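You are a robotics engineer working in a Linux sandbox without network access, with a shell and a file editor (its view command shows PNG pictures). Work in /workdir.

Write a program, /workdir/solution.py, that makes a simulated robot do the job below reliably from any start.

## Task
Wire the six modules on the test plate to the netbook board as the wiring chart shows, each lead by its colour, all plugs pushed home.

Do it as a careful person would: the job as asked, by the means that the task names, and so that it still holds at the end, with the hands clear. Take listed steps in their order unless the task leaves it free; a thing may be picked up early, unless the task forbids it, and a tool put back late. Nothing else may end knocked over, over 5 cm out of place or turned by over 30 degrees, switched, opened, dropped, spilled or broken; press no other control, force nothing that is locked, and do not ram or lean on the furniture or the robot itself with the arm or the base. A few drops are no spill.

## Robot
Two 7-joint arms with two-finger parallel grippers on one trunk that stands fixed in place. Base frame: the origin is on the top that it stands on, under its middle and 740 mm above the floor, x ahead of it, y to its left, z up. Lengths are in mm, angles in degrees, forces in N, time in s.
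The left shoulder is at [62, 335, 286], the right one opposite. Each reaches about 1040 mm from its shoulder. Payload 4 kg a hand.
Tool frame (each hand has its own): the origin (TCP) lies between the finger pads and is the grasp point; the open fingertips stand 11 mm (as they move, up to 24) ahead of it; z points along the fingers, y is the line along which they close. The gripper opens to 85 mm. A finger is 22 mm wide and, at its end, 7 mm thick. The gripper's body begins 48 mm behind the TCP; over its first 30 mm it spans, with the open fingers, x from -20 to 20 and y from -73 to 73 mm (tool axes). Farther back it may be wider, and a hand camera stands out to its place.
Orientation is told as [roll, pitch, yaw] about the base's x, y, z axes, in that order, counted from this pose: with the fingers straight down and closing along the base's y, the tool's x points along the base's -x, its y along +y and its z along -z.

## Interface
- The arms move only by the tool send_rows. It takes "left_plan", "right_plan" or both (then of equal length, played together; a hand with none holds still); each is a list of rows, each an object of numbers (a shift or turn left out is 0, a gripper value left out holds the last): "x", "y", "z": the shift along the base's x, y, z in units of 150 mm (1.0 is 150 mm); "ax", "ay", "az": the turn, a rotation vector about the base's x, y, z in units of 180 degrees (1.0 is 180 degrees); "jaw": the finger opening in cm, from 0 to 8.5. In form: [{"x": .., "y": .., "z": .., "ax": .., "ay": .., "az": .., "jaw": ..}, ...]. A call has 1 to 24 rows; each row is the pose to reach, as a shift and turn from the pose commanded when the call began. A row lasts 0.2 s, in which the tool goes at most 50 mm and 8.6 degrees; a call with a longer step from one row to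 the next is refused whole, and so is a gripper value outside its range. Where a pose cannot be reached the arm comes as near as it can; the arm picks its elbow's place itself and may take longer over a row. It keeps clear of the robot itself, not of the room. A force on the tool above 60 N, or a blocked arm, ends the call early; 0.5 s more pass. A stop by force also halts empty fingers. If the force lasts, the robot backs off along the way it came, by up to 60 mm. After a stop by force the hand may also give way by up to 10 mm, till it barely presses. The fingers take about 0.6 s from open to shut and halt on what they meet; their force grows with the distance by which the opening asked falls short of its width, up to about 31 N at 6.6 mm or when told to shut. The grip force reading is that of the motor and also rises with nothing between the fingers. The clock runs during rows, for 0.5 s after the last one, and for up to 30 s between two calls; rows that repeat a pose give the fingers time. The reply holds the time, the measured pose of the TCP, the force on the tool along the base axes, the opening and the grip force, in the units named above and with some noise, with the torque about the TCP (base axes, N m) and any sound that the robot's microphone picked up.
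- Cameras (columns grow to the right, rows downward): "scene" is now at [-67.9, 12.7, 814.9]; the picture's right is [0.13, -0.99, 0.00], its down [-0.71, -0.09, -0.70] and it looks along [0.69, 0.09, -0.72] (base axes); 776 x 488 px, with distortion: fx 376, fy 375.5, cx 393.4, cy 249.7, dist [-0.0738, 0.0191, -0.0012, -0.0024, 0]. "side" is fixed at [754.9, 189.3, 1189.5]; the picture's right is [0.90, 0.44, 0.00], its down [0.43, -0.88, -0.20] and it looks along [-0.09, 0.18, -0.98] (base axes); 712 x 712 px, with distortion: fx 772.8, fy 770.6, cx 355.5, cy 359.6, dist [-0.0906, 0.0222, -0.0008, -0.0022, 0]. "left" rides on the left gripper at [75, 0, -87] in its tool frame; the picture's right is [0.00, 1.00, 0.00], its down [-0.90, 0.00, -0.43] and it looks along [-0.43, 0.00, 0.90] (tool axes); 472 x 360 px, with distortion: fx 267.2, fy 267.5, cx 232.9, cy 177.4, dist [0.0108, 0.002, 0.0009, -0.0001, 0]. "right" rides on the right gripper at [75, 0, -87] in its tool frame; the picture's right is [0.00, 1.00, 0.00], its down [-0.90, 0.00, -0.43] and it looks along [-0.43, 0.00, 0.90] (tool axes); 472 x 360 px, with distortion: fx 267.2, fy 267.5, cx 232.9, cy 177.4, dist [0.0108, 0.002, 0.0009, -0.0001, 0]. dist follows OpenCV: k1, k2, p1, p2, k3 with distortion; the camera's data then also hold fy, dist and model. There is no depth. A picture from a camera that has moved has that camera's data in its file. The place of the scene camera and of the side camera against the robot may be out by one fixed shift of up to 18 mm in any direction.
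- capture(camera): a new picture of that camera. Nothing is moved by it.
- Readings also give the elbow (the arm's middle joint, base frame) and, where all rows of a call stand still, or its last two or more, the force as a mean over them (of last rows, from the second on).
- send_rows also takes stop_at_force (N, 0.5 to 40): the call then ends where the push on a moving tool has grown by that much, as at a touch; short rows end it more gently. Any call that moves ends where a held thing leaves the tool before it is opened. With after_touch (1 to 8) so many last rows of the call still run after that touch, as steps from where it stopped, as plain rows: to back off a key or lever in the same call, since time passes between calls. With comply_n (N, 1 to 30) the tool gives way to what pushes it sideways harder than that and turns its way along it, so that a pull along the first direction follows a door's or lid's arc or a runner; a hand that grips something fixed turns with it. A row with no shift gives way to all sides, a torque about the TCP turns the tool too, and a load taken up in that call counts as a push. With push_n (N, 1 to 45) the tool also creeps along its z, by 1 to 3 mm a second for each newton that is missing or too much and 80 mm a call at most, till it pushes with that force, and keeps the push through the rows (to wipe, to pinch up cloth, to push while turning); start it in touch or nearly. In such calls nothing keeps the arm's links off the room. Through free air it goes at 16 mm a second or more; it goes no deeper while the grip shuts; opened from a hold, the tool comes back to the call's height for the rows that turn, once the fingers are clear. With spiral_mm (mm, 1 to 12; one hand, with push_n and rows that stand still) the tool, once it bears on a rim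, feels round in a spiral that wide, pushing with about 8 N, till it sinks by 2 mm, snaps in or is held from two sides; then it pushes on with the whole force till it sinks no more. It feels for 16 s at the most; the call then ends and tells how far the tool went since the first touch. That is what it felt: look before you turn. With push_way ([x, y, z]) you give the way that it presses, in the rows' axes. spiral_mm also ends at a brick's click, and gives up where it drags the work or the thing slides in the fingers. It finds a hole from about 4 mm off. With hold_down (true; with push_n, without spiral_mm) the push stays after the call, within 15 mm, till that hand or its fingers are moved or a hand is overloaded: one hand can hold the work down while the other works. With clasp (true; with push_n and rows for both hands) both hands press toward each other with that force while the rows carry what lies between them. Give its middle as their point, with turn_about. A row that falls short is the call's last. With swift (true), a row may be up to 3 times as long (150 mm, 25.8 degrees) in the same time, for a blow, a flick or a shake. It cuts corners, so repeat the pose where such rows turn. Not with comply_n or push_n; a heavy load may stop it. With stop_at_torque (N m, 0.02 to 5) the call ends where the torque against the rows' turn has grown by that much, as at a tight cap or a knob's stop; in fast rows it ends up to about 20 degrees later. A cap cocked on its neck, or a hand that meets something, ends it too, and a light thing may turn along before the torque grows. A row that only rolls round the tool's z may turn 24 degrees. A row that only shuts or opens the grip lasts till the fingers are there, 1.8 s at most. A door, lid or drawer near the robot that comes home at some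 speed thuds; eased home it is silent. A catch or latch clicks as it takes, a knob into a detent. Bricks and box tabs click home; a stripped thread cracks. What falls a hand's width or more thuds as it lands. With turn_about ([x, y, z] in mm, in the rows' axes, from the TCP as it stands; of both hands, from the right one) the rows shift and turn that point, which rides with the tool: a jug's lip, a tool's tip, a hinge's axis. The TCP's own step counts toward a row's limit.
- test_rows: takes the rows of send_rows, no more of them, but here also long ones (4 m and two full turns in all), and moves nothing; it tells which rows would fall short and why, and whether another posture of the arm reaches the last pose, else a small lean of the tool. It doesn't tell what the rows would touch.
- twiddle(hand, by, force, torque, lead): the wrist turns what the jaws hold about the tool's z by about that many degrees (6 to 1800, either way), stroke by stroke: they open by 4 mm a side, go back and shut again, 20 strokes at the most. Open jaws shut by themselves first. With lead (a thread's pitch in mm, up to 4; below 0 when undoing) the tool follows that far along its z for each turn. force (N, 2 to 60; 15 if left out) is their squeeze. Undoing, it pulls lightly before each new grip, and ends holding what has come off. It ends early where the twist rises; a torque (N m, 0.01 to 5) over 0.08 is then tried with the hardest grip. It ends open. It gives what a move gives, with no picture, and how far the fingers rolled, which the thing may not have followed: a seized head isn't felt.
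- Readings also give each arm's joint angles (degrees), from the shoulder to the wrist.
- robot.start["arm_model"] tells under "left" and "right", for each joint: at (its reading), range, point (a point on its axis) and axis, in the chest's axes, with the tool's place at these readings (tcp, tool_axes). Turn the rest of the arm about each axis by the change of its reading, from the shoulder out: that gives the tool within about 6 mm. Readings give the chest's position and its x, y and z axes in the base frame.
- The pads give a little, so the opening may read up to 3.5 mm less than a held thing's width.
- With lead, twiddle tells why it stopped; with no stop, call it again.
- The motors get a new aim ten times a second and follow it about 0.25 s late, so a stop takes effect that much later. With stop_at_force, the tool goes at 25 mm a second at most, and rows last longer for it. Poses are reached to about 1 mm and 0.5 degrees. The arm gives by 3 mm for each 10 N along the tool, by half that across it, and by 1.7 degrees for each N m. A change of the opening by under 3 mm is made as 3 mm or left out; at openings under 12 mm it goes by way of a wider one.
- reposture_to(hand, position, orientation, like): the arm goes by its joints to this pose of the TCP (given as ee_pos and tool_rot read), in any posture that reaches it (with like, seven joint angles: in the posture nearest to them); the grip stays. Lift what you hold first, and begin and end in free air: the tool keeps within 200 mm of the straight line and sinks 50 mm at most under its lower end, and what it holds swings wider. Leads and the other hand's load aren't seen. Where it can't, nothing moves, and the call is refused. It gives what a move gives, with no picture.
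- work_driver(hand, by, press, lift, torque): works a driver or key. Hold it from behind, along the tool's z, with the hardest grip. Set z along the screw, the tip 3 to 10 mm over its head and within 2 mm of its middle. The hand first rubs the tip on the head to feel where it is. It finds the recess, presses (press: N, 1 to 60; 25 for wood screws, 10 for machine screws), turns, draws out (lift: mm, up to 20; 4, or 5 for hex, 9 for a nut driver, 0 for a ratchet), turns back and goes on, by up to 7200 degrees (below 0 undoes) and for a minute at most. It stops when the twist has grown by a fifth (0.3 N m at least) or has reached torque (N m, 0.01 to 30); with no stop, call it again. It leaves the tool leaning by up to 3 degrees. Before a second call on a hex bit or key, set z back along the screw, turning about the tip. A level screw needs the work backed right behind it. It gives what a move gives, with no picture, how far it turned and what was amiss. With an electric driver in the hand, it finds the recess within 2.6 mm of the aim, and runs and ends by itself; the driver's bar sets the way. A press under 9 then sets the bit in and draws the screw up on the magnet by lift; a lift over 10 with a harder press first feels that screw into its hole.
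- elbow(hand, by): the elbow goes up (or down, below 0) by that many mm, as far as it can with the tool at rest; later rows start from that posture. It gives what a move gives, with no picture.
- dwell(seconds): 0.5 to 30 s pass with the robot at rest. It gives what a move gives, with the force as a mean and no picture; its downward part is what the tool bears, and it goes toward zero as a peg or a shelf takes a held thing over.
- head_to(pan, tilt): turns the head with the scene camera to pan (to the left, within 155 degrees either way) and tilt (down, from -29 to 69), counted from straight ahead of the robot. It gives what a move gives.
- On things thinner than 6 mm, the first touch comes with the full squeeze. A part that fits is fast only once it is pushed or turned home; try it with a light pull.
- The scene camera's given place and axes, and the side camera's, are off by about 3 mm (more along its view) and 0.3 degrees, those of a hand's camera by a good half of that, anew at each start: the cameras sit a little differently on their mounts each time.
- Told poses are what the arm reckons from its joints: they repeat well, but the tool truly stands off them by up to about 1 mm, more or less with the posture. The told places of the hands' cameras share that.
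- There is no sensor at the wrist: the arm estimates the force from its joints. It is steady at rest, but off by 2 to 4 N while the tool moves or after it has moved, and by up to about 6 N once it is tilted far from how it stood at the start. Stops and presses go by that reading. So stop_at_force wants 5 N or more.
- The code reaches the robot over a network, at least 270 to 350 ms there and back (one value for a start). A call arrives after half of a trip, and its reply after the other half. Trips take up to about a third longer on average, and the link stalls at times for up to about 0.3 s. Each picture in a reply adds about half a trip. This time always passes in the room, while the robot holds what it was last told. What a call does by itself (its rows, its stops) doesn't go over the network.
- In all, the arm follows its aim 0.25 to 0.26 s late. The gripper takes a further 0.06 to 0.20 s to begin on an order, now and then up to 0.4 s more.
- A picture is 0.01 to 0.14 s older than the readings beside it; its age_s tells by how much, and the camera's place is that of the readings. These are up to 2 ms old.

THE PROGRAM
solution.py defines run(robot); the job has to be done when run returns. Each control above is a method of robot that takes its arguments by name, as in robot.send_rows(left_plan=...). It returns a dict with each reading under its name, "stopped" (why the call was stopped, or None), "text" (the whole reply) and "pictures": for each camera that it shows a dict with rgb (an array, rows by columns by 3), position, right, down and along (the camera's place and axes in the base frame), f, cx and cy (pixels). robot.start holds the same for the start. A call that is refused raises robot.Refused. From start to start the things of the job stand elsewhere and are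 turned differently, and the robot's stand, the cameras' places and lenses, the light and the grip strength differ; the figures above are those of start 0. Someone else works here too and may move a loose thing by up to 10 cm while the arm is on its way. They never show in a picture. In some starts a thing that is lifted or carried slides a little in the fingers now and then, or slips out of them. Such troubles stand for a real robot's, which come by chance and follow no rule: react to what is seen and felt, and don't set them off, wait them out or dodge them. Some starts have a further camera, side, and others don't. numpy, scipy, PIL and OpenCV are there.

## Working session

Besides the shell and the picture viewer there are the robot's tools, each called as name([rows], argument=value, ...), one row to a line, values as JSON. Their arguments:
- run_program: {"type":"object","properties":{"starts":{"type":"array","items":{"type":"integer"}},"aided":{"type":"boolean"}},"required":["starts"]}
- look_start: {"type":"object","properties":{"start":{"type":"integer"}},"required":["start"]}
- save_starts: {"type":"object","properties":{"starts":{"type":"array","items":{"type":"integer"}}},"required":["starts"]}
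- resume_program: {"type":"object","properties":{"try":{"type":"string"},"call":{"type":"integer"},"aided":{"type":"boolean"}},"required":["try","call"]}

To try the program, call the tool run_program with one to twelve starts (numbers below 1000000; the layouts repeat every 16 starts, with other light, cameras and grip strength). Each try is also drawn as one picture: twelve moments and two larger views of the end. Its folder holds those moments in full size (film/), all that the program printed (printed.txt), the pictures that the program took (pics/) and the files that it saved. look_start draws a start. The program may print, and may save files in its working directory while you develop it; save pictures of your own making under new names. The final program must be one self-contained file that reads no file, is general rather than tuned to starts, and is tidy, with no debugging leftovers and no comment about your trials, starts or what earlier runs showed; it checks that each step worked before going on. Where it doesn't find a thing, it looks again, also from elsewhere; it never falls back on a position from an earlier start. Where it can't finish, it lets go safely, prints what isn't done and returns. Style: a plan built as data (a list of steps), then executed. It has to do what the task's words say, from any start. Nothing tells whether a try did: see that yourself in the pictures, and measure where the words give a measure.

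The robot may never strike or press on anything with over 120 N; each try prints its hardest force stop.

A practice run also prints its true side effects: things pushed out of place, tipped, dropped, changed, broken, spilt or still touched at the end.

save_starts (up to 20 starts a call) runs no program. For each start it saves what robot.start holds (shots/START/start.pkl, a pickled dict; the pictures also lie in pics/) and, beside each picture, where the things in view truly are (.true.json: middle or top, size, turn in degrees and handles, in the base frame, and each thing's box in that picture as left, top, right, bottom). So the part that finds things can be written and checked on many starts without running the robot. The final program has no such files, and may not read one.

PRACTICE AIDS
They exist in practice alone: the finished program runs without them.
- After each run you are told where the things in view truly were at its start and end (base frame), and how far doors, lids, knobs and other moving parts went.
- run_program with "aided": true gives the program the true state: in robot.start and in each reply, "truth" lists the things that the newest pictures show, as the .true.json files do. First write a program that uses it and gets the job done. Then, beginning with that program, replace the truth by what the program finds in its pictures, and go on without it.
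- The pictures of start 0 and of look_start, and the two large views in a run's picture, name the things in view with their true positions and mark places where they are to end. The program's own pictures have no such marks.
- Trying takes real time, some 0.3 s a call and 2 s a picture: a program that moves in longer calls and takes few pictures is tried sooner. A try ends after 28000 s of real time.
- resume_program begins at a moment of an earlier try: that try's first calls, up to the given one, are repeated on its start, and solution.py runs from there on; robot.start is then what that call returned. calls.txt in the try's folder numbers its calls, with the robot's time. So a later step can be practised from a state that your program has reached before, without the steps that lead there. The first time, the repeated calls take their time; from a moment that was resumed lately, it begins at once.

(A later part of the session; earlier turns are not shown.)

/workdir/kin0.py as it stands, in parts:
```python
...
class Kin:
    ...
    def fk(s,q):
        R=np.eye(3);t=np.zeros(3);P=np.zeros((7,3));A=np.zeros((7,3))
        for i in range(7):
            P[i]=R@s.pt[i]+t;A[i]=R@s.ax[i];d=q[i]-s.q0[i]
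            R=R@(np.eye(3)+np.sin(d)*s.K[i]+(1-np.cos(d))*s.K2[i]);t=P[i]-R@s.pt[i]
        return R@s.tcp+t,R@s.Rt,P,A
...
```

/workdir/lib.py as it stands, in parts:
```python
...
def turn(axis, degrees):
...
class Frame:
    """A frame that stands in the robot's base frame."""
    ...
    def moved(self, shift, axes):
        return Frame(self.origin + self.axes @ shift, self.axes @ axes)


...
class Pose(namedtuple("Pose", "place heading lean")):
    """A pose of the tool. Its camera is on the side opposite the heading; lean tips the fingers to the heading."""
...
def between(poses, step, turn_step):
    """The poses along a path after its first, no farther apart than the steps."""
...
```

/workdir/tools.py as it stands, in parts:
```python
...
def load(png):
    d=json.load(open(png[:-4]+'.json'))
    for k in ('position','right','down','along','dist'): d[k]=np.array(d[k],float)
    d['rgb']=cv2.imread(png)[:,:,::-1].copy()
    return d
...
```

```bash
cd /workdir && cat src/b_see.py; cat tools.py sh.py kin0.py
```

```text
# ---------------------------------------------------------------- seeing

class View:
    """A white-balanced picture with its camera's pose in a given frame."""

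    def __init__(self, picture, frame, mount=np.zeros(6), on_hand=True):
        self.picture, self.on_hand = picture, on_hand
        rgb = picture["rgb"].astype(np.float32) + 2
        lit = rgb.reshape(-1, 3)[::5]
        lit = lit[lit.sum(1) >= np.median(lit.sum(1))]
        self.rgb = rgb / np.median(lit / lit.mean(1, keepdims=True), 0)
        self.focal = np.array([picture["f"], picture.get("fy", picture["f"])])
        self.centre = np.array([picture["cx"], picture["cy"]])
        self.dist = np.array(picture.get("dist", np.zeros(5)), float)
        self.settle(frame, mount)

    def settle(self, frame, mount):
        """Sets the camera's pose; mount is its shift and turn against the told pose."""
        told = np.array([self.picture[key] for key in ("right", "down", "along")], float).T
        told = Rotation.from_matrix(told).as_matrix()
        self.place, self.axes = frame.inside(
            self.picture["position"] + told @ mount[:3],
            told @ Rotation.from_rotvec(mount[3:], degrees=True).as_matrix())

    def rays(self, points):
        local = (np.asarray(points, float) - self.place) @ self.axes
        return local[..., :2] / np.maximum(local[..., 2:], 1)

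    def project(self, points):
        x, y = np.moveaxis(np.clip(self.rays(points), -1.5, 1.5), -1, 0)
        k1, k2, p1, p2, k3 = self.dist
        r2 = x * x + y * y
        radial = 1 + r2 * (k1 + r2 * (k2 + r2 * k3))
        bent = [x * radial + 2 * p1 * x * y + p2 * (r2 + 2 * x * x),
                y * radial + 2 * p2 * x * y + p1 * (r2 + 2 * y * y)]
        return np.stack(bent, -1) * self.focal + self.centre

    def shows(self, points):
        """Which points lie in the picture and clear of the open fingers."""
        pixels, rays = self.project(points), self.rays(points)
        shown = ((pixels > 2) & (pixels < np.array(self.rgb.shape[1::-1]) - 3)).all(-1)
        if self.on_hand:
            shown &= (rays[..., 1] < 0.12) | ((abs(rays[..., 0]) < 0.3) & (rays[..., 1] < 0.6))
        return shown

    def sample(self, points):
        pixels = self.project(points).astype(np.float32)
        return cv2.remap(self.rgb, pixels[..., 0], pixels[..., 1], cv2.INTER_LINEAR,
                         borderMode=cv2.BORDER_REPLICATE)


def level_grid(middle, half, step, height):
    """Points of a level patch; rows run along y and columns along x."""
    xs, ys = (m + np.arange(-round(h / step), round(h / step) + 1) * step
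              for m, h in zip(middle, np.broadcast_to(half, 2)))
    x, y = np.meshgrid(xs, ys)
    return np.stack([x, y, np.full(x.shape, float(height))], -1)


def hue_share(rgb, colour):
    """How far each pixel is of a lead's hue, from 0 to 1."""
    hue, saturation, _ = np.moveaxis(cv2.cvtColor(np.maximum(rgb, 1), cv2.COLOR_RGB2HSV), -1, 0)
    tolerance, full = (22, 0.45) if colour in ("green", "blue") else (12, 0.6)
    near = np.clip((tolerance - abs(wrap(hue - HUES[colour]))) / 4 + 0.5, 0, 1)
    return (near * np.clip((saturation - 0.08) / (full - 0.08), 0, 1)).astype(np.float32)


def greyness(rgb):
    return np.clip((rgb.min(-1) / np.maximum(rgb.max(-1), 1) - 0.8) / 0.1, 0, 1)


def colour_share(rgb, colour):
    """How much of each pixel of a patch at 1 mm a pixel is a lead; white is what outshines the grey round it."""
    light = cv2.GaussianBlur(rgb.mean(-1), (0, 0), 0.7)
    ground = np.maximum(cv2.medianBlur(np.clip(light, 0, 255).astype(np.uint8), 49), 20)
    if colour == "white":
        strength, least = np.maximum(light / ground - 1.02, 0) * greyness(rgb), 0.14
    else:
        strength, least = np.ptp(rgb, axis=-1) / ground * np.minimum(3 * hue_share(rgb, colour), 1), 0.35
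    strongest = cv2.dilate(cv2.blur(strength, (3, 3)), np.ones((17, 17)))
    return np.minimum(strength / np.maximum(0.85 * strongest, least), 1).astype(np.float32)


def find_board(view, middle, half):
    """The green board's middle and the plate's heading in the view's frame, or None."""
    def outline(heading):
        x, y, _ = np.moveaxis(abs(level_grid((0, 0), 136, 4, 0) @ turn("z", heading)), -1, 0)
        inner = (x < 48) & (y < 83)
        border = (x < 75) & (y < 110) & ~inner
        return (inner / inner.sum() - border / border.sum()).astype(np.float32)

    grid = level_grid(middle, half, 4, 14)
    rgb, shown = view.sample(grid), view.shows(grid)
    green = hue_share(rgb, "green") * shown * (rgb.mean(-1) < 0.75 * np.median(rgb.mean(-1)[shown]))
    scores = ((cv2.filter2D(green.astype(np.float32), -1, outline(heading)), heading) for heading in range(0, 180, 3))
    score, heading = max(scores, key=lambda pair: pair[0].max())
    if score.max() < 0.2:
        return None
    place = grid.reshape(-1, 3)[score.argmax()] * [1, 1, 0]
    copper = [hue_share(view.sample(level_grid(place + 30 * way(heading + side), 12, 2, 20)), "orange").mean()
              for side in (90, -90)]
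    return place, heading + (180 if copper[1] > copper[0] else 0)


def find_rim(view, name, place, slack):
    """Where the bright rim of a socket's mouth is on the level of place, or None."""
    step, kind = 0.25, SOCKETS[name].kind
    x, y, _ = np.moveaxis(level_grid((0, 0), 9, step, 0), -1, 0)
    if kind == "flat":
        off = np.maximum(abs(x) - 6.9, abs(y) - 3.1)
    else:
        off = np.hypot(x, y) - (3.6 if kind == "barrel" else 2.6)
    grid = level_grid(place, 9 + slack, step, place[2])
    if not view.shows(grid[::8, ::8]).all():
        return None
    match = cv2.matchTemplate(view.sample(grid).mean(-1), np.exp(-off ** 2 / 0.7).astype(np.float32),
                              cv2.TM_CCOEFF_NORMED)
    _, best, _, (col, row) = cv2.minMaxLoc(match)
    if best < 0.55 or min(col, row) == 0 or max(col, row) == len(match) - 1:
        return None
    peak = [index + 0.5 * (a - c) / (a - 2 * b + c) - len(match) // 2
            for index, (a, b, c) in ((col, match[row, col - 1:col + 2]), (row, match[row - 1:row + 2, col]))]
    return place + np.append(peak, 0) * step


def register(views, frame):
    """Fits the plate's frame and the hand camera's mount to the sockets seen in the views."""
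    def unpack(x):
        return frame.moved(x[:3], Rotation.from_rotvec(x[3:6], degrees=True).as_matrix()), x[6:]

    def misfit(x):
        for view in views:
            view.settle(*unpack(x))
        errors = [view.project(mouth(name)) - pixel for view, name, pixel in seen]
        return np.concatenate(errors + [x[3:5] * 3, x[6:9] * 0.1, x[9:]])

    x = np.zeros(12)
    for slack in (9, 4, 2):
        seen = [(view, name, view.project(rim)) for view in views for name in SOCKETS
                for rim in [find_rim(view, name, mouth(name), slack)] if rim is not None]
        if len(seen) < 4 * len(views):
            raise Trouble("the sockets are not seen")
        x = least_squares(misfit, x, loss="cauchy", f_scale=slack / 4).x
        error = np.median(abs(misfit(x)[:2 * len(seen)]))
    if error > 0.6:
        raise Trouble("the sockets do not fit the plate")
    return unpack(x)


def chart_points(chart, across, up):
    """Points on the chart, which is given by the middle of its lower edge and its heading."""
    x, y, heading = chart
    slope = way(heading + 90) * np.cos(np.radians(CHART_LEAN)) + UP * np.sin(np.radians(CHART_LEAN))
    return np.array([x, y, 0]) + np.multiply.outer(across, way(heading)) + np.multiply.outer(up, slope)


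def read_chart(view):
    """Where the chart stands and the wiring that it shows: {colour: (module, board socket)}."""
    drawn = np.array([socket[:2] for socket in SOCKETS.values()]) * CHART_SCALE + [0, CHART_MIDDLE]

    def around(radius):
        ring = np.array([way(angle)[:2] for angle in range(0, 360, 10)])
        return drawn[:, None] + radius * ring / abs(ring).max(1, keepdims=True)

    def darkness(chart, blur):
        inner, outer = (chart_points(chart, *np.moveaxis(around(r), -1, 0)) for r in (10, 17 + 4 * blur))
        inner, outer = (view.project(points).astype(np.float32) for points in (inner, outer))
        inner, outer = (cv2.remap(light[blur], p[..., 0], p[..., 1], cv2.INTER_LINEAR,
                                  borderMode=cv2.BORDER_REPLICATE).mean(1) for p in (inner, outer))
        return (outer - inner) / (outer + inner)

    light = {blur: cv2.GaussianBlur(view.rgb.max(-1), (0, 0), blur) for blur in (1, 4)}
    guesses = product(range(-180, 181, 12), range(150, 381, 12), range(-24, 25, 8))
    chart = np.array(max(guesses, key=lambda guess: darkness(guess, 4).mean()), float)
    for blur, step in ((4, 5), (4, 3), (1, 2), (1, 1), (1, 0.5)):
        guesses = chart + np.array(list(product(range(-2, 3), repeat=3))) * [step, step, step / 2]
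        chart = max(guesses, key=lambda guess: darkness(guess, blur).mean())
    if np.sort(darkness(chart, 1))[1] < 0.25:
        raise Trouble("the chart is not seen")

    rings = np.stack([view.sample(chart_points(chart, *np.moveaxis(around(r), -1, 0))) for r in (17, 20)])
    paper = np.median(rings.max(-1), axis=(0, 2))[:, None]
    shares = {colour: np.min([hue_share(ring, colour) for ring in rings], 0) for colour in HUES}
    shares["green"] *= (rings.max(-1) < 0.9 * paper).all(0)
    shares["white"] = np.min(np.clip(rings.min(-1) / paper - 0.9, 0, 0.2) * 5 * greyness(rings), 0)
    score = {(name, colour): np.sort(share[index])[-2:].mean()
             for colour, share in shares.items() for index, name in enumerate(SOCKETS)}
    modules, board = (max(permutations(group), key=lambda order: sum(map(score.get, zip(order, COLOURS))))
                      for group in (MODULES, BOARD))
    if any(SOCKETS[a].kind != SOCKETS[b].kind for a, b in zip(modules, board)):
        raise Trouble("the chart is not legible")
    return chart, dict(zip(COLOURS, zip(modules, board)))


def disc(diameter):
    return cv2.getStructuringElement(cv2.MORPH_ELLIPSE, (diameter, diameter))


def spot_plugs(views, colour, kind, middle, half, heights, allowed):
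    """The plugs of a colour that the views agree on, roughly, the clearest first."""
    def mean_share(place, heading, along, across):
        points = place + np.array([(x, y, 0) for x in along for y in across]) @ turn("z", heading).T
        cells = (points - grid[0, 0]).astype(np.float32)[None]
        return cv2.remap(share, cells[..., 0], cells[..., 1], cv2.INTER_LINEAR).mean()

    found = []
    for height in heights:
        grid = level_grid(middle, half, 1, height)
        shown = np.array([view.shows(grid) for view in views])
        shares = np.array([colour_share(view.sample(grid), colour) for view in views])
        share = (np.where(shown, shares, 1).min(0) * shown.any(0) * allowed(grid)).astype(np.float32)
        thick = cv2.morphologyEx((share > 0.5).astype(np.uint8), cv2.MORPH_CLOSE, disc(3 if colour == "white" else 5))
        count, labels, stats, _ = cv2.connectedComponentsWithStats(cv2.morphologyEx(thick, cv2.MORPH_OPEN, disc(9)))
        for label in range(1, count):
            if not 110 < stats[label, cv2.CC_STAT_AREA] < 900:
                continue
            points = grid[labels == label]
            place = points.mean(0)
            spread, axes = np.linalg.eigh(np.cov(points[:, :2].T))
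            width, length = np.sqrt(12 * spread)
            cable = {heading: max(mean_share(place, heading, range(-28, -15), [y]) for y in range(-4, 5))
                     - mean_share(place, heading, range(24, 31), range(-2, 3))
                     for heading in (bearing(axes[:, 1]), bearing(-axes[:, 1]))}
            heading = max(cable, key=cable.get)
            on_edge = kind == "flat" and width < 13.5
            wanted = SHAPES[kind].thick if on_edge else SHAPES[kind].wide
            score = cable[heading] - abs(length - BODY - 2) / 20 - abs(width - wanted - 1) / 10
            if score > 0.1:
                found.append((score, Plug(place, heading, 0, 90 * on_edge)))
    plugs = []
    for _, plug in sorted(found, key=lambda pair: -pair[0]):
        if all(norm((plug.middle - other.middle)[:2]) > 20 for other in plugs):
            plugs.append(plug)
    return plugs


def plug_parts(kind, roll):
    """The corners of a plug's body, upper face, strain relief and tip, in the plug's own axes."""
    wide, thick, tip, bevel = SHAPES[kind]
    section = [(a * (wide / 2 - bevel * k), b * (thick / 2 - bevel * (1 - k)))
               for a, b, k in product((-1, 1), (-1, 1), (0, 1))]
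    body = np.array([(end * BODY / 2, y, z) for end in (-1, 1) for y, z in section])
    face = body[np.argsort(body @ turn("x", 90 * round(roll / 90))[2])[-4:]]
    rim = np.array([way(angle)[:2] for angle in range(0, 360, 45)])
    relief = [(x, *(radius * point)) for x, radius in ((-BODY / 2, 3.2), (-BODY / 2 - RELIEF, 2.2)) for point in rim]
    metal = rim * (2.3 if kind == "barrel" else 1.6)
    if kind == "flat":
        metal = list(product((-6, 6), (-2.2, 2.2)))
    return body, face, np.array(relief), np.array([(BODY / 2 + x, *point) for x in (0, tip) for point in metal])


def outside_of(corners, pixels):
    """How far pixels lie outside the convex outline of some corners; negative inside."""
    hull = corners[cv2.convexHull(corners.astype(np.float32), returnPoints=False)[:, 0]]
    normals = (np.roll(hull, -1, 0) - hull) @ np.array([[0, -1], [1, 0]])
    normals /= np.maximum(norm(normals), 1e-6)[:, None]
    return (pixels @ normals.T - (hull * normals).sum(1)).max(1)


def fit_plug(views, colour, kind, guess, firmness=(0, 0.02, 0.02)):
    """Fits a shaded model of a plug to the views; firmness holds its height, pitch and roll to the guess.

    Returns the plug and the share of the pictures' contrast that the model leaves unexplained."""
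    parts = plug_parts(kind, guess.roll)

    def distances(view, x, pixels):
        plug = Plug(x[:3], *x[3:])
        corners = view.project(plug.middle + np.vstack(parts) @ plug.axes.T)
        return [outside_of(part, pixels) for part in np.split(corners, np.cumsum([len(p) for p in parts[:-1]]))]

    def evidence(view, x, band):
        reach = int(30 * view.focal[0] / norm(view.place - x[:3]))
        cols, rows = (np.arange(max(int(m) - reach, 0), min(int(m) + reach, size))
                      for m, size in zip(view.project(x[:3]), view.rgb.shape[1::-1]))
        if min(len(cols), len(rows)) < reach:
            raise Trouble("the plug is at the edge of the picture")
        rgb = view.rgb[np.ix_(rows, cols)]
        pixels = np.stack(np.meshgrid(cols, rows), -1).reshape(-1, 2)
        light = rgb.mean(-1, keepdims=True)
        strange = light[..., 0] < 0.35 * np.median(light)
        if colour != "white":
            strange &= hue_share(rgb, colour) < 0.5
        for other in set(HUES) - {colour}:
            strange |= cv2.dilate(hue_share(rgb, other), np.ones((3, 3))) > 0.4
        usable = (distances(view, x, pixels)[0] < band) & ~strange.ravel()
        if usable.sum() < 100:
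            raise Trouble("the plug is hidden")
        values = (rgb - 0.7 * light * (colour != "white")).reshape(-1, 3)[usable]
        return pixels[usable], values / values.std(0).max()

    def misfit(x):
        errors = []
        for view, (pixels, values) in zip(views, shown):
            offs = distances(view, x, pixels)
            body, face, relief, tip = (0.5 - 0.5 * np.tanh(off / soft) for off in offs)
            layers = [np.exp(-np.maximum(offs[0], 0) / 4), relief, tip, np.ones(len(pixels))]
            layers = np.array([body, face] + [layer * (1 - body) for layer in layers]).T
            shades = np.linalg.solve(layers.T @ layers + 1e-3 * np.eye(6), layers.T @ values)
            errors.append((layers @ shades - values).ravel())
        return np.concatenate(errors + [(x - start)[[2, 4, 5]] * firmness * 10])

    x = start = np.array([*guess.middle, guess.heading, guess.pitch, guess.roll], float)
    for band, soft in ((8, 2.5), (6, 1.5), (5, 1.2)):
        shown = [evidence(view, x, band) for view in views]
        for _ in range(6):
            errors = misfit(x)
            slopes = np.array([misfit(x + 0.2 * unit) - errors for unit in np.eye(6)]).T / 0.2
            weights = 1 / (1 + (errors / 0.6) ** 2)
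            weights[-3:] = 1
            normal = slopes.T @ (slopes * weights[:, None]) + 0.02 * np.eye(6)
            x = x - np.clip(1.3 * np.linalg.solve(normal, slopes.T @ (errors * weights)), -3, 3)
    return Plug(x[:3], *x[3:]), (misfit(x)[:-3] ** 2).sum() / sum(v.var(0).sum() * len(v) for _, v in shown)
import cv2,numpy as np,json,glob,pickle
def load(png):
    d=json.load(open(png[:-4]+'.json'))
    for k in ('position','right','down','along','dist'): d[k]=np.array(d[k],float)
    d['rgb']=cv2.imread(png)[:,:,::-1].copy()
    return d
def proj(p,X):
    X=np.asarray(X,float)-p['position']
    z=X@p['along']; x=X@p['right']/z; y=X@p['down']/z
    k1,k2,p1,p2,k3=p['dist']; r2=x*x+y*y; k=1+k1*r2+k2*r2*r2+k3*r2**3
    xd=x*k+2*p1*x*y+p2*(r2+2*x*x); yd=y*k+p1*(r2+2*y*y)+2*p2*x*y
    return np.stack([p['f']*xd+p['cx'],p['fy']*yd+p['cy']],-1)
def ortho(p,o,ex,ey,w,h,res,interp=cv2.INTER_CUBIC):
    u,v=np.meshgrid((np.arange(w)-w/2+.5)*res,(np.arange(h)-h/2+.5)*res)
    X=np.asarray(o,float)+u[...,None]*np.asarray(ex,float)+v[...,None]*np.asarray(ey,float)
    m=proj(p,X).astype(np.float32)
    return cv2.remap(p['rgb'],m[...,0],m[...,1],interp)
def save(n,im): cv2.imwrite(n,np.ascontiguousarray(im[:,:,::-1]) if im.ndim==3 else im)
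def grid(ims,n):
    ims=list(ims)
    while len(ims)%n: ims.append(ims[0]*0)
    return np.vstack([np.hstack(ims[i:i+n]) for i in range(0,len(ims),n)])
import sys
from tools import *
# sh.py run cols scale ids...   (ids: number, or a-b, or 'all')
run=glob.glob(f'runs/{sys.argv[1]}*')[0];n=int(sys.argv[2]);sc=float(sys.argv[3])
fs=sorted(glob.glob(run+'/pics/*.png'),key=lambda f:int(f.split('/')[-1].split('_')[0]));sel=[]
for a in sys.argv[4:]:
    lo,hi=(a.split('-')+[a])[:2]
    sel+=[f for f in fs if int(lo)<=int(f.split('/')[-1].split('_')[0])<=int(hi)]
ims=[]
for f in sel:
    im=cv2.imread(f);w,h=int(472*sc),int(360*sc);k=min(w/im.shape[1],h/im.shape[0])
    im=cv2.resize(im,None,fx=k,fy=k,interpolation=cv2.INTER_CUBIC if k>1 else cv2.INTER_AREA);o=np.zeros((h,w,3),np.uint8);o[:im.shape[0],:im.shape[1]]=im[:h,:w]
    cv2.putText(o,f.split('/')[-1][:-4],(4,16),0,.55,(255,0,255),2);ims.append(o)
cv2.imwrite('v/a.png',grid(ims,n));print(len(ims))
def skew(a): return np.array([[0,-a[2],a[1]],[a[2],0,-a[0]],[-a[1],a[0],0]])
class Kin:
    def __init__(s,start,hand):
        m=start['arm_model'][hand];s.q0=np.radians(m['at']);s.lim=np.radians(m['range'])
        o=np.array(start['chest position']);s.pt=np.array(m['point'])+o;s.ax=np.array(m['axis']);s.ax/=np.linalg.norm(s.ax,axis=1)[:,None]
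        s.tcp=np.array(m['tcp'])+o;s.Rt=Rot.from_matrix(np.array(m['tool_axes']).T).as_matrix()
        s.K=[skew(a) for a in s.ax];s.K2=[k@k for k in s.K]
    def fk(s,q):
        R=np.eye(3);t=np.zeros(3);P=np.zeros((7,3));A=np.zeros((7,3))
        for i in range(7):
            P[i]=R@s.pt[i]+t;A[i]=R@s.ax[i];d=q[i]-s.q0[i]
            R=R@(np.eye(3)+np.sin(d)*s.K[i]+(1-np.cos(d))*s.K2[i]);t=P[i]-R@s.pt[i]
        return R@s.tcp+t,R@s.Rt,P,A
    def ik(s,p,R,q,n=60,up=.15):
        q=np.array(q,float)
        for it in range(n):
            pp,RR,P,A=s.fk(q)
            e=np.r_[(p-pp)/300,Rot.from_matrix(R@RR.T).as_rotvec()]
            J=np.vstack([np.cross(A,pp-P).T/300,A.T])
            Jp=J.T@np.linalg.inv(J@J.T+1e-3*np.eye(6))
            g=np.zeros(7);g[:3]=np.cross(A[:3],P[3]-P[:3])[:,2]/300*up*(it<n-8)
            dq=Jp@e+g-Jp@(J@g)
            dq*=min(1,.35/max(1e-9,abs(dq).max()))
            q=np.clip(q+dq,s.lim[:,0]+.03,s.lim[:,1]-.03)
        pp,RR,P,A=s.fk(q)
        return q,np.linalg.norm(pp-p)+300*Rot.from_matrix(R@RR.T).magnitude(),P
    def best(s,p,R):
        out=[]
        for q7 in (-2,0,2):
            q,e,P=s.ik(p,R,[-np.arctan2(*(p-s.pt[1])[1::-1])*-s.ax[0][2],.7,0,1.3,0,1.1,q7])
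            out.append((e>1,-P[3,2]*0+e,np.degrees(q),P))
        return min(out,key=lambda o:o[:2])[1:]
```

```bash
cd /workdir && ls runs runs/012*; cat runs/012*/printed.txt | cut -c1-200; cat runs/011*/printed.txt | cut -c1-200
```

```text
runs:
002_start1
003_start1
004_start1
005_start1
006_start1
007_start1
008_start1
009_start1
010_start16
010_start21
010_start24
010_start31
011_start1
012_start1

runs/012_start1:
calls.txt
film
film.png
pics
printed.txt
solution.py
t=3.5 [ 11.6 306.2 320.1] h315 l0 e[0.4 0.6 0.1] f[ 0.  0. -2.] g85.2 q567[  -4   82 -138] ez676/677 
t=6.9 [-29.8  20.6 320.6] h270 l-10 e[0.2 0.6 0.6] f[-1.  1.  0.] g85.2 q567[   8   99 -132] ez614/612 
t=11.4 [-55.2   0.9 199.8] h180 l-15 e[ 0.8  0.9 -0.2] f[1. 0. 1.] g85.2 q567[ 26  53 -66] ez654/657 
      swivel 10.4 ey 235.0 [-8.8, 29.3, -18.4, 92.2, 26.0, 53.1, -66.2]
t=14.4 [-55.2   0.9 199.8] h180 l-15 e[ 0.8  0.9 -0.2] f[1. 0. 1.] g85.2 q567[ 26  53 -66] ez654/657 
      swivel 10.4 ey 235.0 [-8.8, 29.3, -18.4, 92.2, 26.0, 53.1, -66.3]
t=15.6 [-47.6  13.8 200.4] h166 l-20 e[0.  0.3 0.4] f[1. 0. 1.] g85.2 q567[ 30  44 -56] ez665/669 
      swivel 10.4 ey 260.0 [-13.1, 25.9, -20.6, 99.7, 29.9, 43.5, -55.6]
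t=17.5 [-38.5  26.4 200.3] h153 l-24 e[ 0.7 -0.6  0.3] f[0. 1. 0.] g85.2 q567[ 32  32 -42] ez674/678 
      swivel 10.8 ey 289.0 [-20.5, 23.2, -23.9, 106.9, 32.0, 32.1, -42.3]
t=18.7 [-30.3  40.6 199.7] h140 l-29 e[ 0.5  0.1 -0.3] f[1. 0. 0.] g85.2 q567[ 32  22 -25] ez674/683 
      swivel 14.5 ey 331.0 [-35.4, 23.1, -34.1, 112.2, 32.5, 22.4, -25.3]
t=19.9 [-22.8  53.7 200. ] h126 l-33 e[-0.4 -0.3  0. ] f[ 1.  0. -0.] g85.2 q567[31 17 -3] ez660/682 
      swivel 23.4 ey 393.0 [-55.1, 28.0, -50.0, 114.7, 30.8, 16.9, -3.3]
t=21.1 [-22.5  53.7 199.8] h126 l-33 e[-0.1 -0.3 -0.2] f[ 1.  0. -0.] g85.2 q567[31 17 -3] ez659/682 
      swivel 23.5 ey 392.0 [-55.1, 28.1, -50.0, 114.7, 30.8, 17.0, -3.4]
t=24.0 [-22.5  53.7 199.8] h126 l-33 e[-0.1 -0.3 -0.2] f[1. 0. 0.] g85.2 q567[31 17 -3] ez659/682 
      swivel 23.5 ey 392.0 [-55.1, 28.1, -50.0, 114.7, 30.8, 17.0, -3.4]
t=29.0 [-22.5  53.7 199.8] h126 l-33 e[-0.1 -0.3 -0.2] f[ 1.  0. -0.] g85.2 q567[31 17 -3] ez659/682 
      swivel 23.5 ey 392.0 [-55.1, 28.1, -50.0, 114.7, 30.8, 17.0, -3.4]
31.5 ['clock: 31.5', 'left hand out of reach, approached as far as the arm can: row 1', 'chest position: [-0.1, -0.1, 285.9]', 'chest axes: [[1.0, 0.0, 0.0], [0.0, 1.0, 0.0], [0.0, 0.0, 1.0]]', 'head 
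      swivel 13.8 ey 353.0 [-43.4, 23.0, -32.5, 115.1, -5.2, 14.9, 30.2]
t=34.5 [-22.3  53.8 199.5] h126 l-33 e[ 0.1 -0.2 -0.5] f[ 1.  0. -0.] g85.2 q567[-5 15 30] ez674/682 
      swivel 13.8 ey 353.0 [-43.4, 23.1, -32.5, 115.1, -5.1, 14.9, 30.1]
t=36.3 [-16.1  63.5 199.8] h117 l-36 e[ 0.7  0.5 -0.2] f[ 1.  1. -0.] g85.2 q567[-5 16 44] ez656/678 
      swivel 22.7 ey 407.0 [-59.1, 29.0, -46.8, 114.3, -4.8, 15.8, 43.9]
t=38.5 [-12.5  67.7 204.8] h107 l-39 e[0. 0. 0.] f[ 1.  1. -1.] g85.2 q567[-4 21 57] ez634/672 stopped in row 5 (left hand): the arm was blocked (upper arm on something outside); the commanded pose is
Traceback (most recent call last):
  File "solution.py", line 928, in run
    arm.go(part(k),speed=50,rest=0)
    ~~~~~~^^^^^^^^^^^^^^^^^^^^^^^^^
  File "solution.py", line 893, in go
    try: _go(self,*a,**k)
         ~~~^^^^^^^^^^^^^
  File "solution.py", line 557, in go
    raise Trouble(self.reply["stopped"] or "the arm fell short")
<run_path>.Trouble: stopped in row 5 (left hand): the arm was blocked (upper arm on something outside); the commanded pose is now the measured one
t=4.0 [ 11.4 306.2 319.9] h315 l0 e[ 0.1  0.7 -0.1] f[ 1. -1. -1.] g85.2 q567[  -4   82 -138] ez676/677 
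t=6.8 [-30.2  20.2 320.1] h270 l-10 e[-0.2  0.2  0.1] f[-0.  1.  0.] g85.2 q567[   8   99 -132] ez614/612 
t=10.4 [-60.   85.2 274.7] h270 l-60 e[-0.   0.2 -0.3] f[-3. -0.  2.] g85.2 q567[  21  117 -126] ez501/508 
[-13.5 207.    1. ] {'red': ('CHARGER', 'B'), 'orange': ('DRIVE', 'F'), 'yellow': ('FAN', 'A'), 'green': ('SPEAKER', 'E'), 'blue': ('TOUCHPAD', 'C'), 'white': ('CAMERA', 'D')}
t=18.9 [-50.2 -56.4 161.6] h270 l-15 e[-0.2 -0.5 -0.2] f[ 0. -0.  1.] g85.2 q567[  -4   85 -134] ez548/548 
t=21.3 [ 49.8  -6.9 173.3] h270 l5 e[-0.2  0.7  0.3] f[ 1.  0. -1.] g85.2 q567[ -13   69 -117] ez582/582 
t=23.9 [  0.6  53.9 163.2] h270 l30 e[0.6 0.5 0.3] f[ 2. -1. -2.] g85.2 q567[-37  45 -82] ez637/637 
t=28.2 [-56.6  -0.  161.7] h180 l-15 e[-0.6 -0.  -0.1] f[ 0.  1. -0.] g85.2 q567[ 18  45 -61] ez647/646 
t=32.8 [-17.7  67.  170.4] h115 l-36 e[0. 0. 0.] f[2. 1. 0.] g85.2 q567[29 13 16] ez627/668 stopped in row 11 (left hand): the arm was blocked (upper arm on something outside); the commanded pose is n
Traceback (most recent call last):
  File "solution.py", line 941, in run
    J=setup(robot)
  File "solution.py", line 909, in setup
    J=Job(robot);J.find_plate();J.read_chart();print(J.room.chart,J.room.wiring);J.calibrate()
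                                                                                 ~~~~~~~~~~~^^
  File "solution.py", line 770, in calibrate
    views = [self.view_from(Pose.viewing(middle + [x, 0, 0], 235, heading, lean, 12))
             ~~~~~~~~~~~~~~^^^^^^^^^^^^^^^^^^^^^^^^^^^^^^^^^^^^^^^^^^^^^^^^^^^^^^^^^^
  File "solution.py", line 749, in view_from
    self.travel(pose, jaw=85)
    ~~~~~~~~~~~^^^^^^^^^^^^^^
  File "solution.py", line 746, in travel
    self.arm.go(*self.route(target, self.arm.jaw if jaw is None else jaw, floor), jaw=jaw, speed=speed)
    ~~~~~~~~~~~^^^^^^^^^^^^^^^^^^^^^^^^^^^^^^^^^^^^^^^^^^^^^^^^^^^^^^^^^^^^^^^^^^^^^^^^^^^^^^^^^^^^^^^^
  File "solution.py", line 893, in go
    try: _go(self,*a,**k)
         ~~~^^^^^^^^^^^^^
  File "solution.py", line 557, in go
    raise Trouble(self.reply["stopped"] or "the arm fell short")
<run_path>.Trouble: stopped in row 11 (left hand): the arm was blocked (upper arm on something outside); the commanded pose is now the measured one
```

View /workdir/start0/pics/000_side.png

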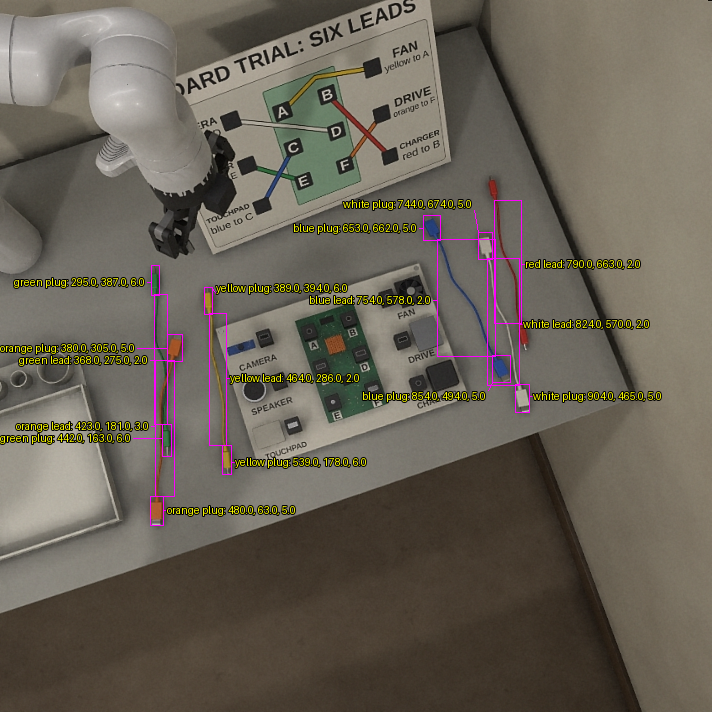

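View /workdir/start0/pics/000_scene.png

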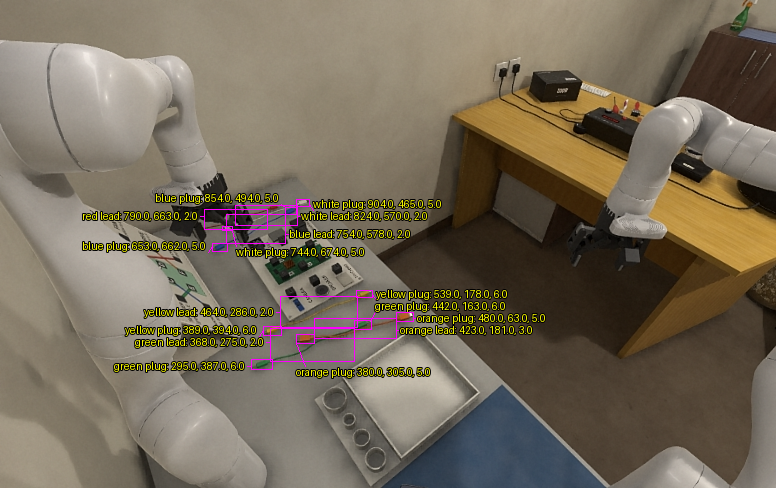

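```bash
cd /workdir && ls shots | head -30; cat > k2.py <<'EOF'
from lib import *
import pickle
Rot=Rotation
exec(open('kin0.py').read())
st=pickle.load(open('shots/1/start.pkl','rb'))
K=Kin(st,'left')
print(st['arm_model']['left'])
fr=Frame((624.5,394.1,0),turn('z',45))
def base(p): m=fr.moved(p.place,p.axes);return m.origin,m.axes
a=Pose(np.array([-56,0,200.]),180,-15);b=Pose(np.array([0,90,200.]),90,-45)
def part(k): return Pose(*(x+(y-x)*k for x,y in zip(a,b)))
obs=[[-8.8, 29.3, -18.4, 92.2, 26.0, 53.1, -66.2],[-13.1, 25.9, -20.6, 99.7, 29.9, 43.5, -55.6],[-20.5, 23.2, -23.9, 106.9, 32.0, 32.1, -42.3],[-35.4, 23.1, -34.1, 112.2, 32.5, 22.4, -25.3],[-55.1, 28.0, -50.0, 114.7, 30.8, 16.9, -3.3]]
def follow(q,poses,W=np.ones(7)):
    for p in poses:
        P_,R=base(p)
        for it in range(3):
            pp,RR,P,A=K.fk(q)
            e=np.r_[(P_-pp)/1000,Rot.from_matrix(R@RR.T).as_rotvec()]
            J=np.vstack([np.cross(A,pp-P).T/1000,A.T])
            q=q+W*(J.T@np.linalg.solve((J*W)@J.T+1e-6*np.eye(6),e))
    return q
q=np.radians(obs[0])
for i,k in enumerate((.15,.3,.45,.6)):
    q=follow(q,between([part(k-.15),part(k)],5,1))
    print(np.degrees(q).round(1),obs[i+1])
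EOF
python3 k2.py
```

```text
0
1
10
11
12
13
14
15
2
3
4
5
6
7
8
9
{'at': [-31.05, 22.71, 11.12, 82.15, -4.42, 75.54, -137.55], 'range': [[-175.0, 175.0], [-126.0, 126.0], [-175.0, 175.0], [2.0, 145.0], [-175.0, 175.0], [-117.0, 117.0], [-175.0, 175.0]], 'point': [[60.0, 330.0, -128.3], [57.2, 334.6, 0.0], [123.5, 382.0, 194.1], [197.3, 419.1, 387.7], [350.5, 550.5, 335.3], [426.3, 619.6, 308.8], [426.5, 619.5, 141.4]], 'axis': [[0.0, 0.0, -1.0], [-0.5158, 0.8567, 0.0], [0.3308, 0.1992, 0.9225], [-0.6586, 0.7488, 0.0745], [0.7147, 0.6534, -0.2493], [-0.6748, 0.738, -0.0002], [0.0004, 0.0001, -1.0]], 'slides': [False, False, False, False, False, False, False], 'tcp': [426.6, 619.5, -0.7], 'tool_axes': [[-1.0, 0.0003, -0.0004], [0.0003, 1.0, 0.0001], [0.0004, 0.0001, -1.0]]}
[-12.9  26.2 -20.8  99.2  30.3  43.8 -56.1] [-13.1, 25.9, -20.6, 99.7, 29.9, 43.5, -55.6]
[-20.8  23.5 -24.7 106.5  32.5  32.7 -42.9] [-20.5, 23.2, -23.9, 106.9, 32.0, 32.1, -42.3]
[-34.4  23.1 -33.3 112.   31.5  22.3 -24.6] [-35.4, 23.1, -34.1, 112.2, 32.5, 22.4, -25.3]
[-54.4  28.1 -49.6 114.4  30.6  17.   -3.7] [-55.1, 28.0, -50.0, 114.7, 30.8, 16.9, -3.3]
```

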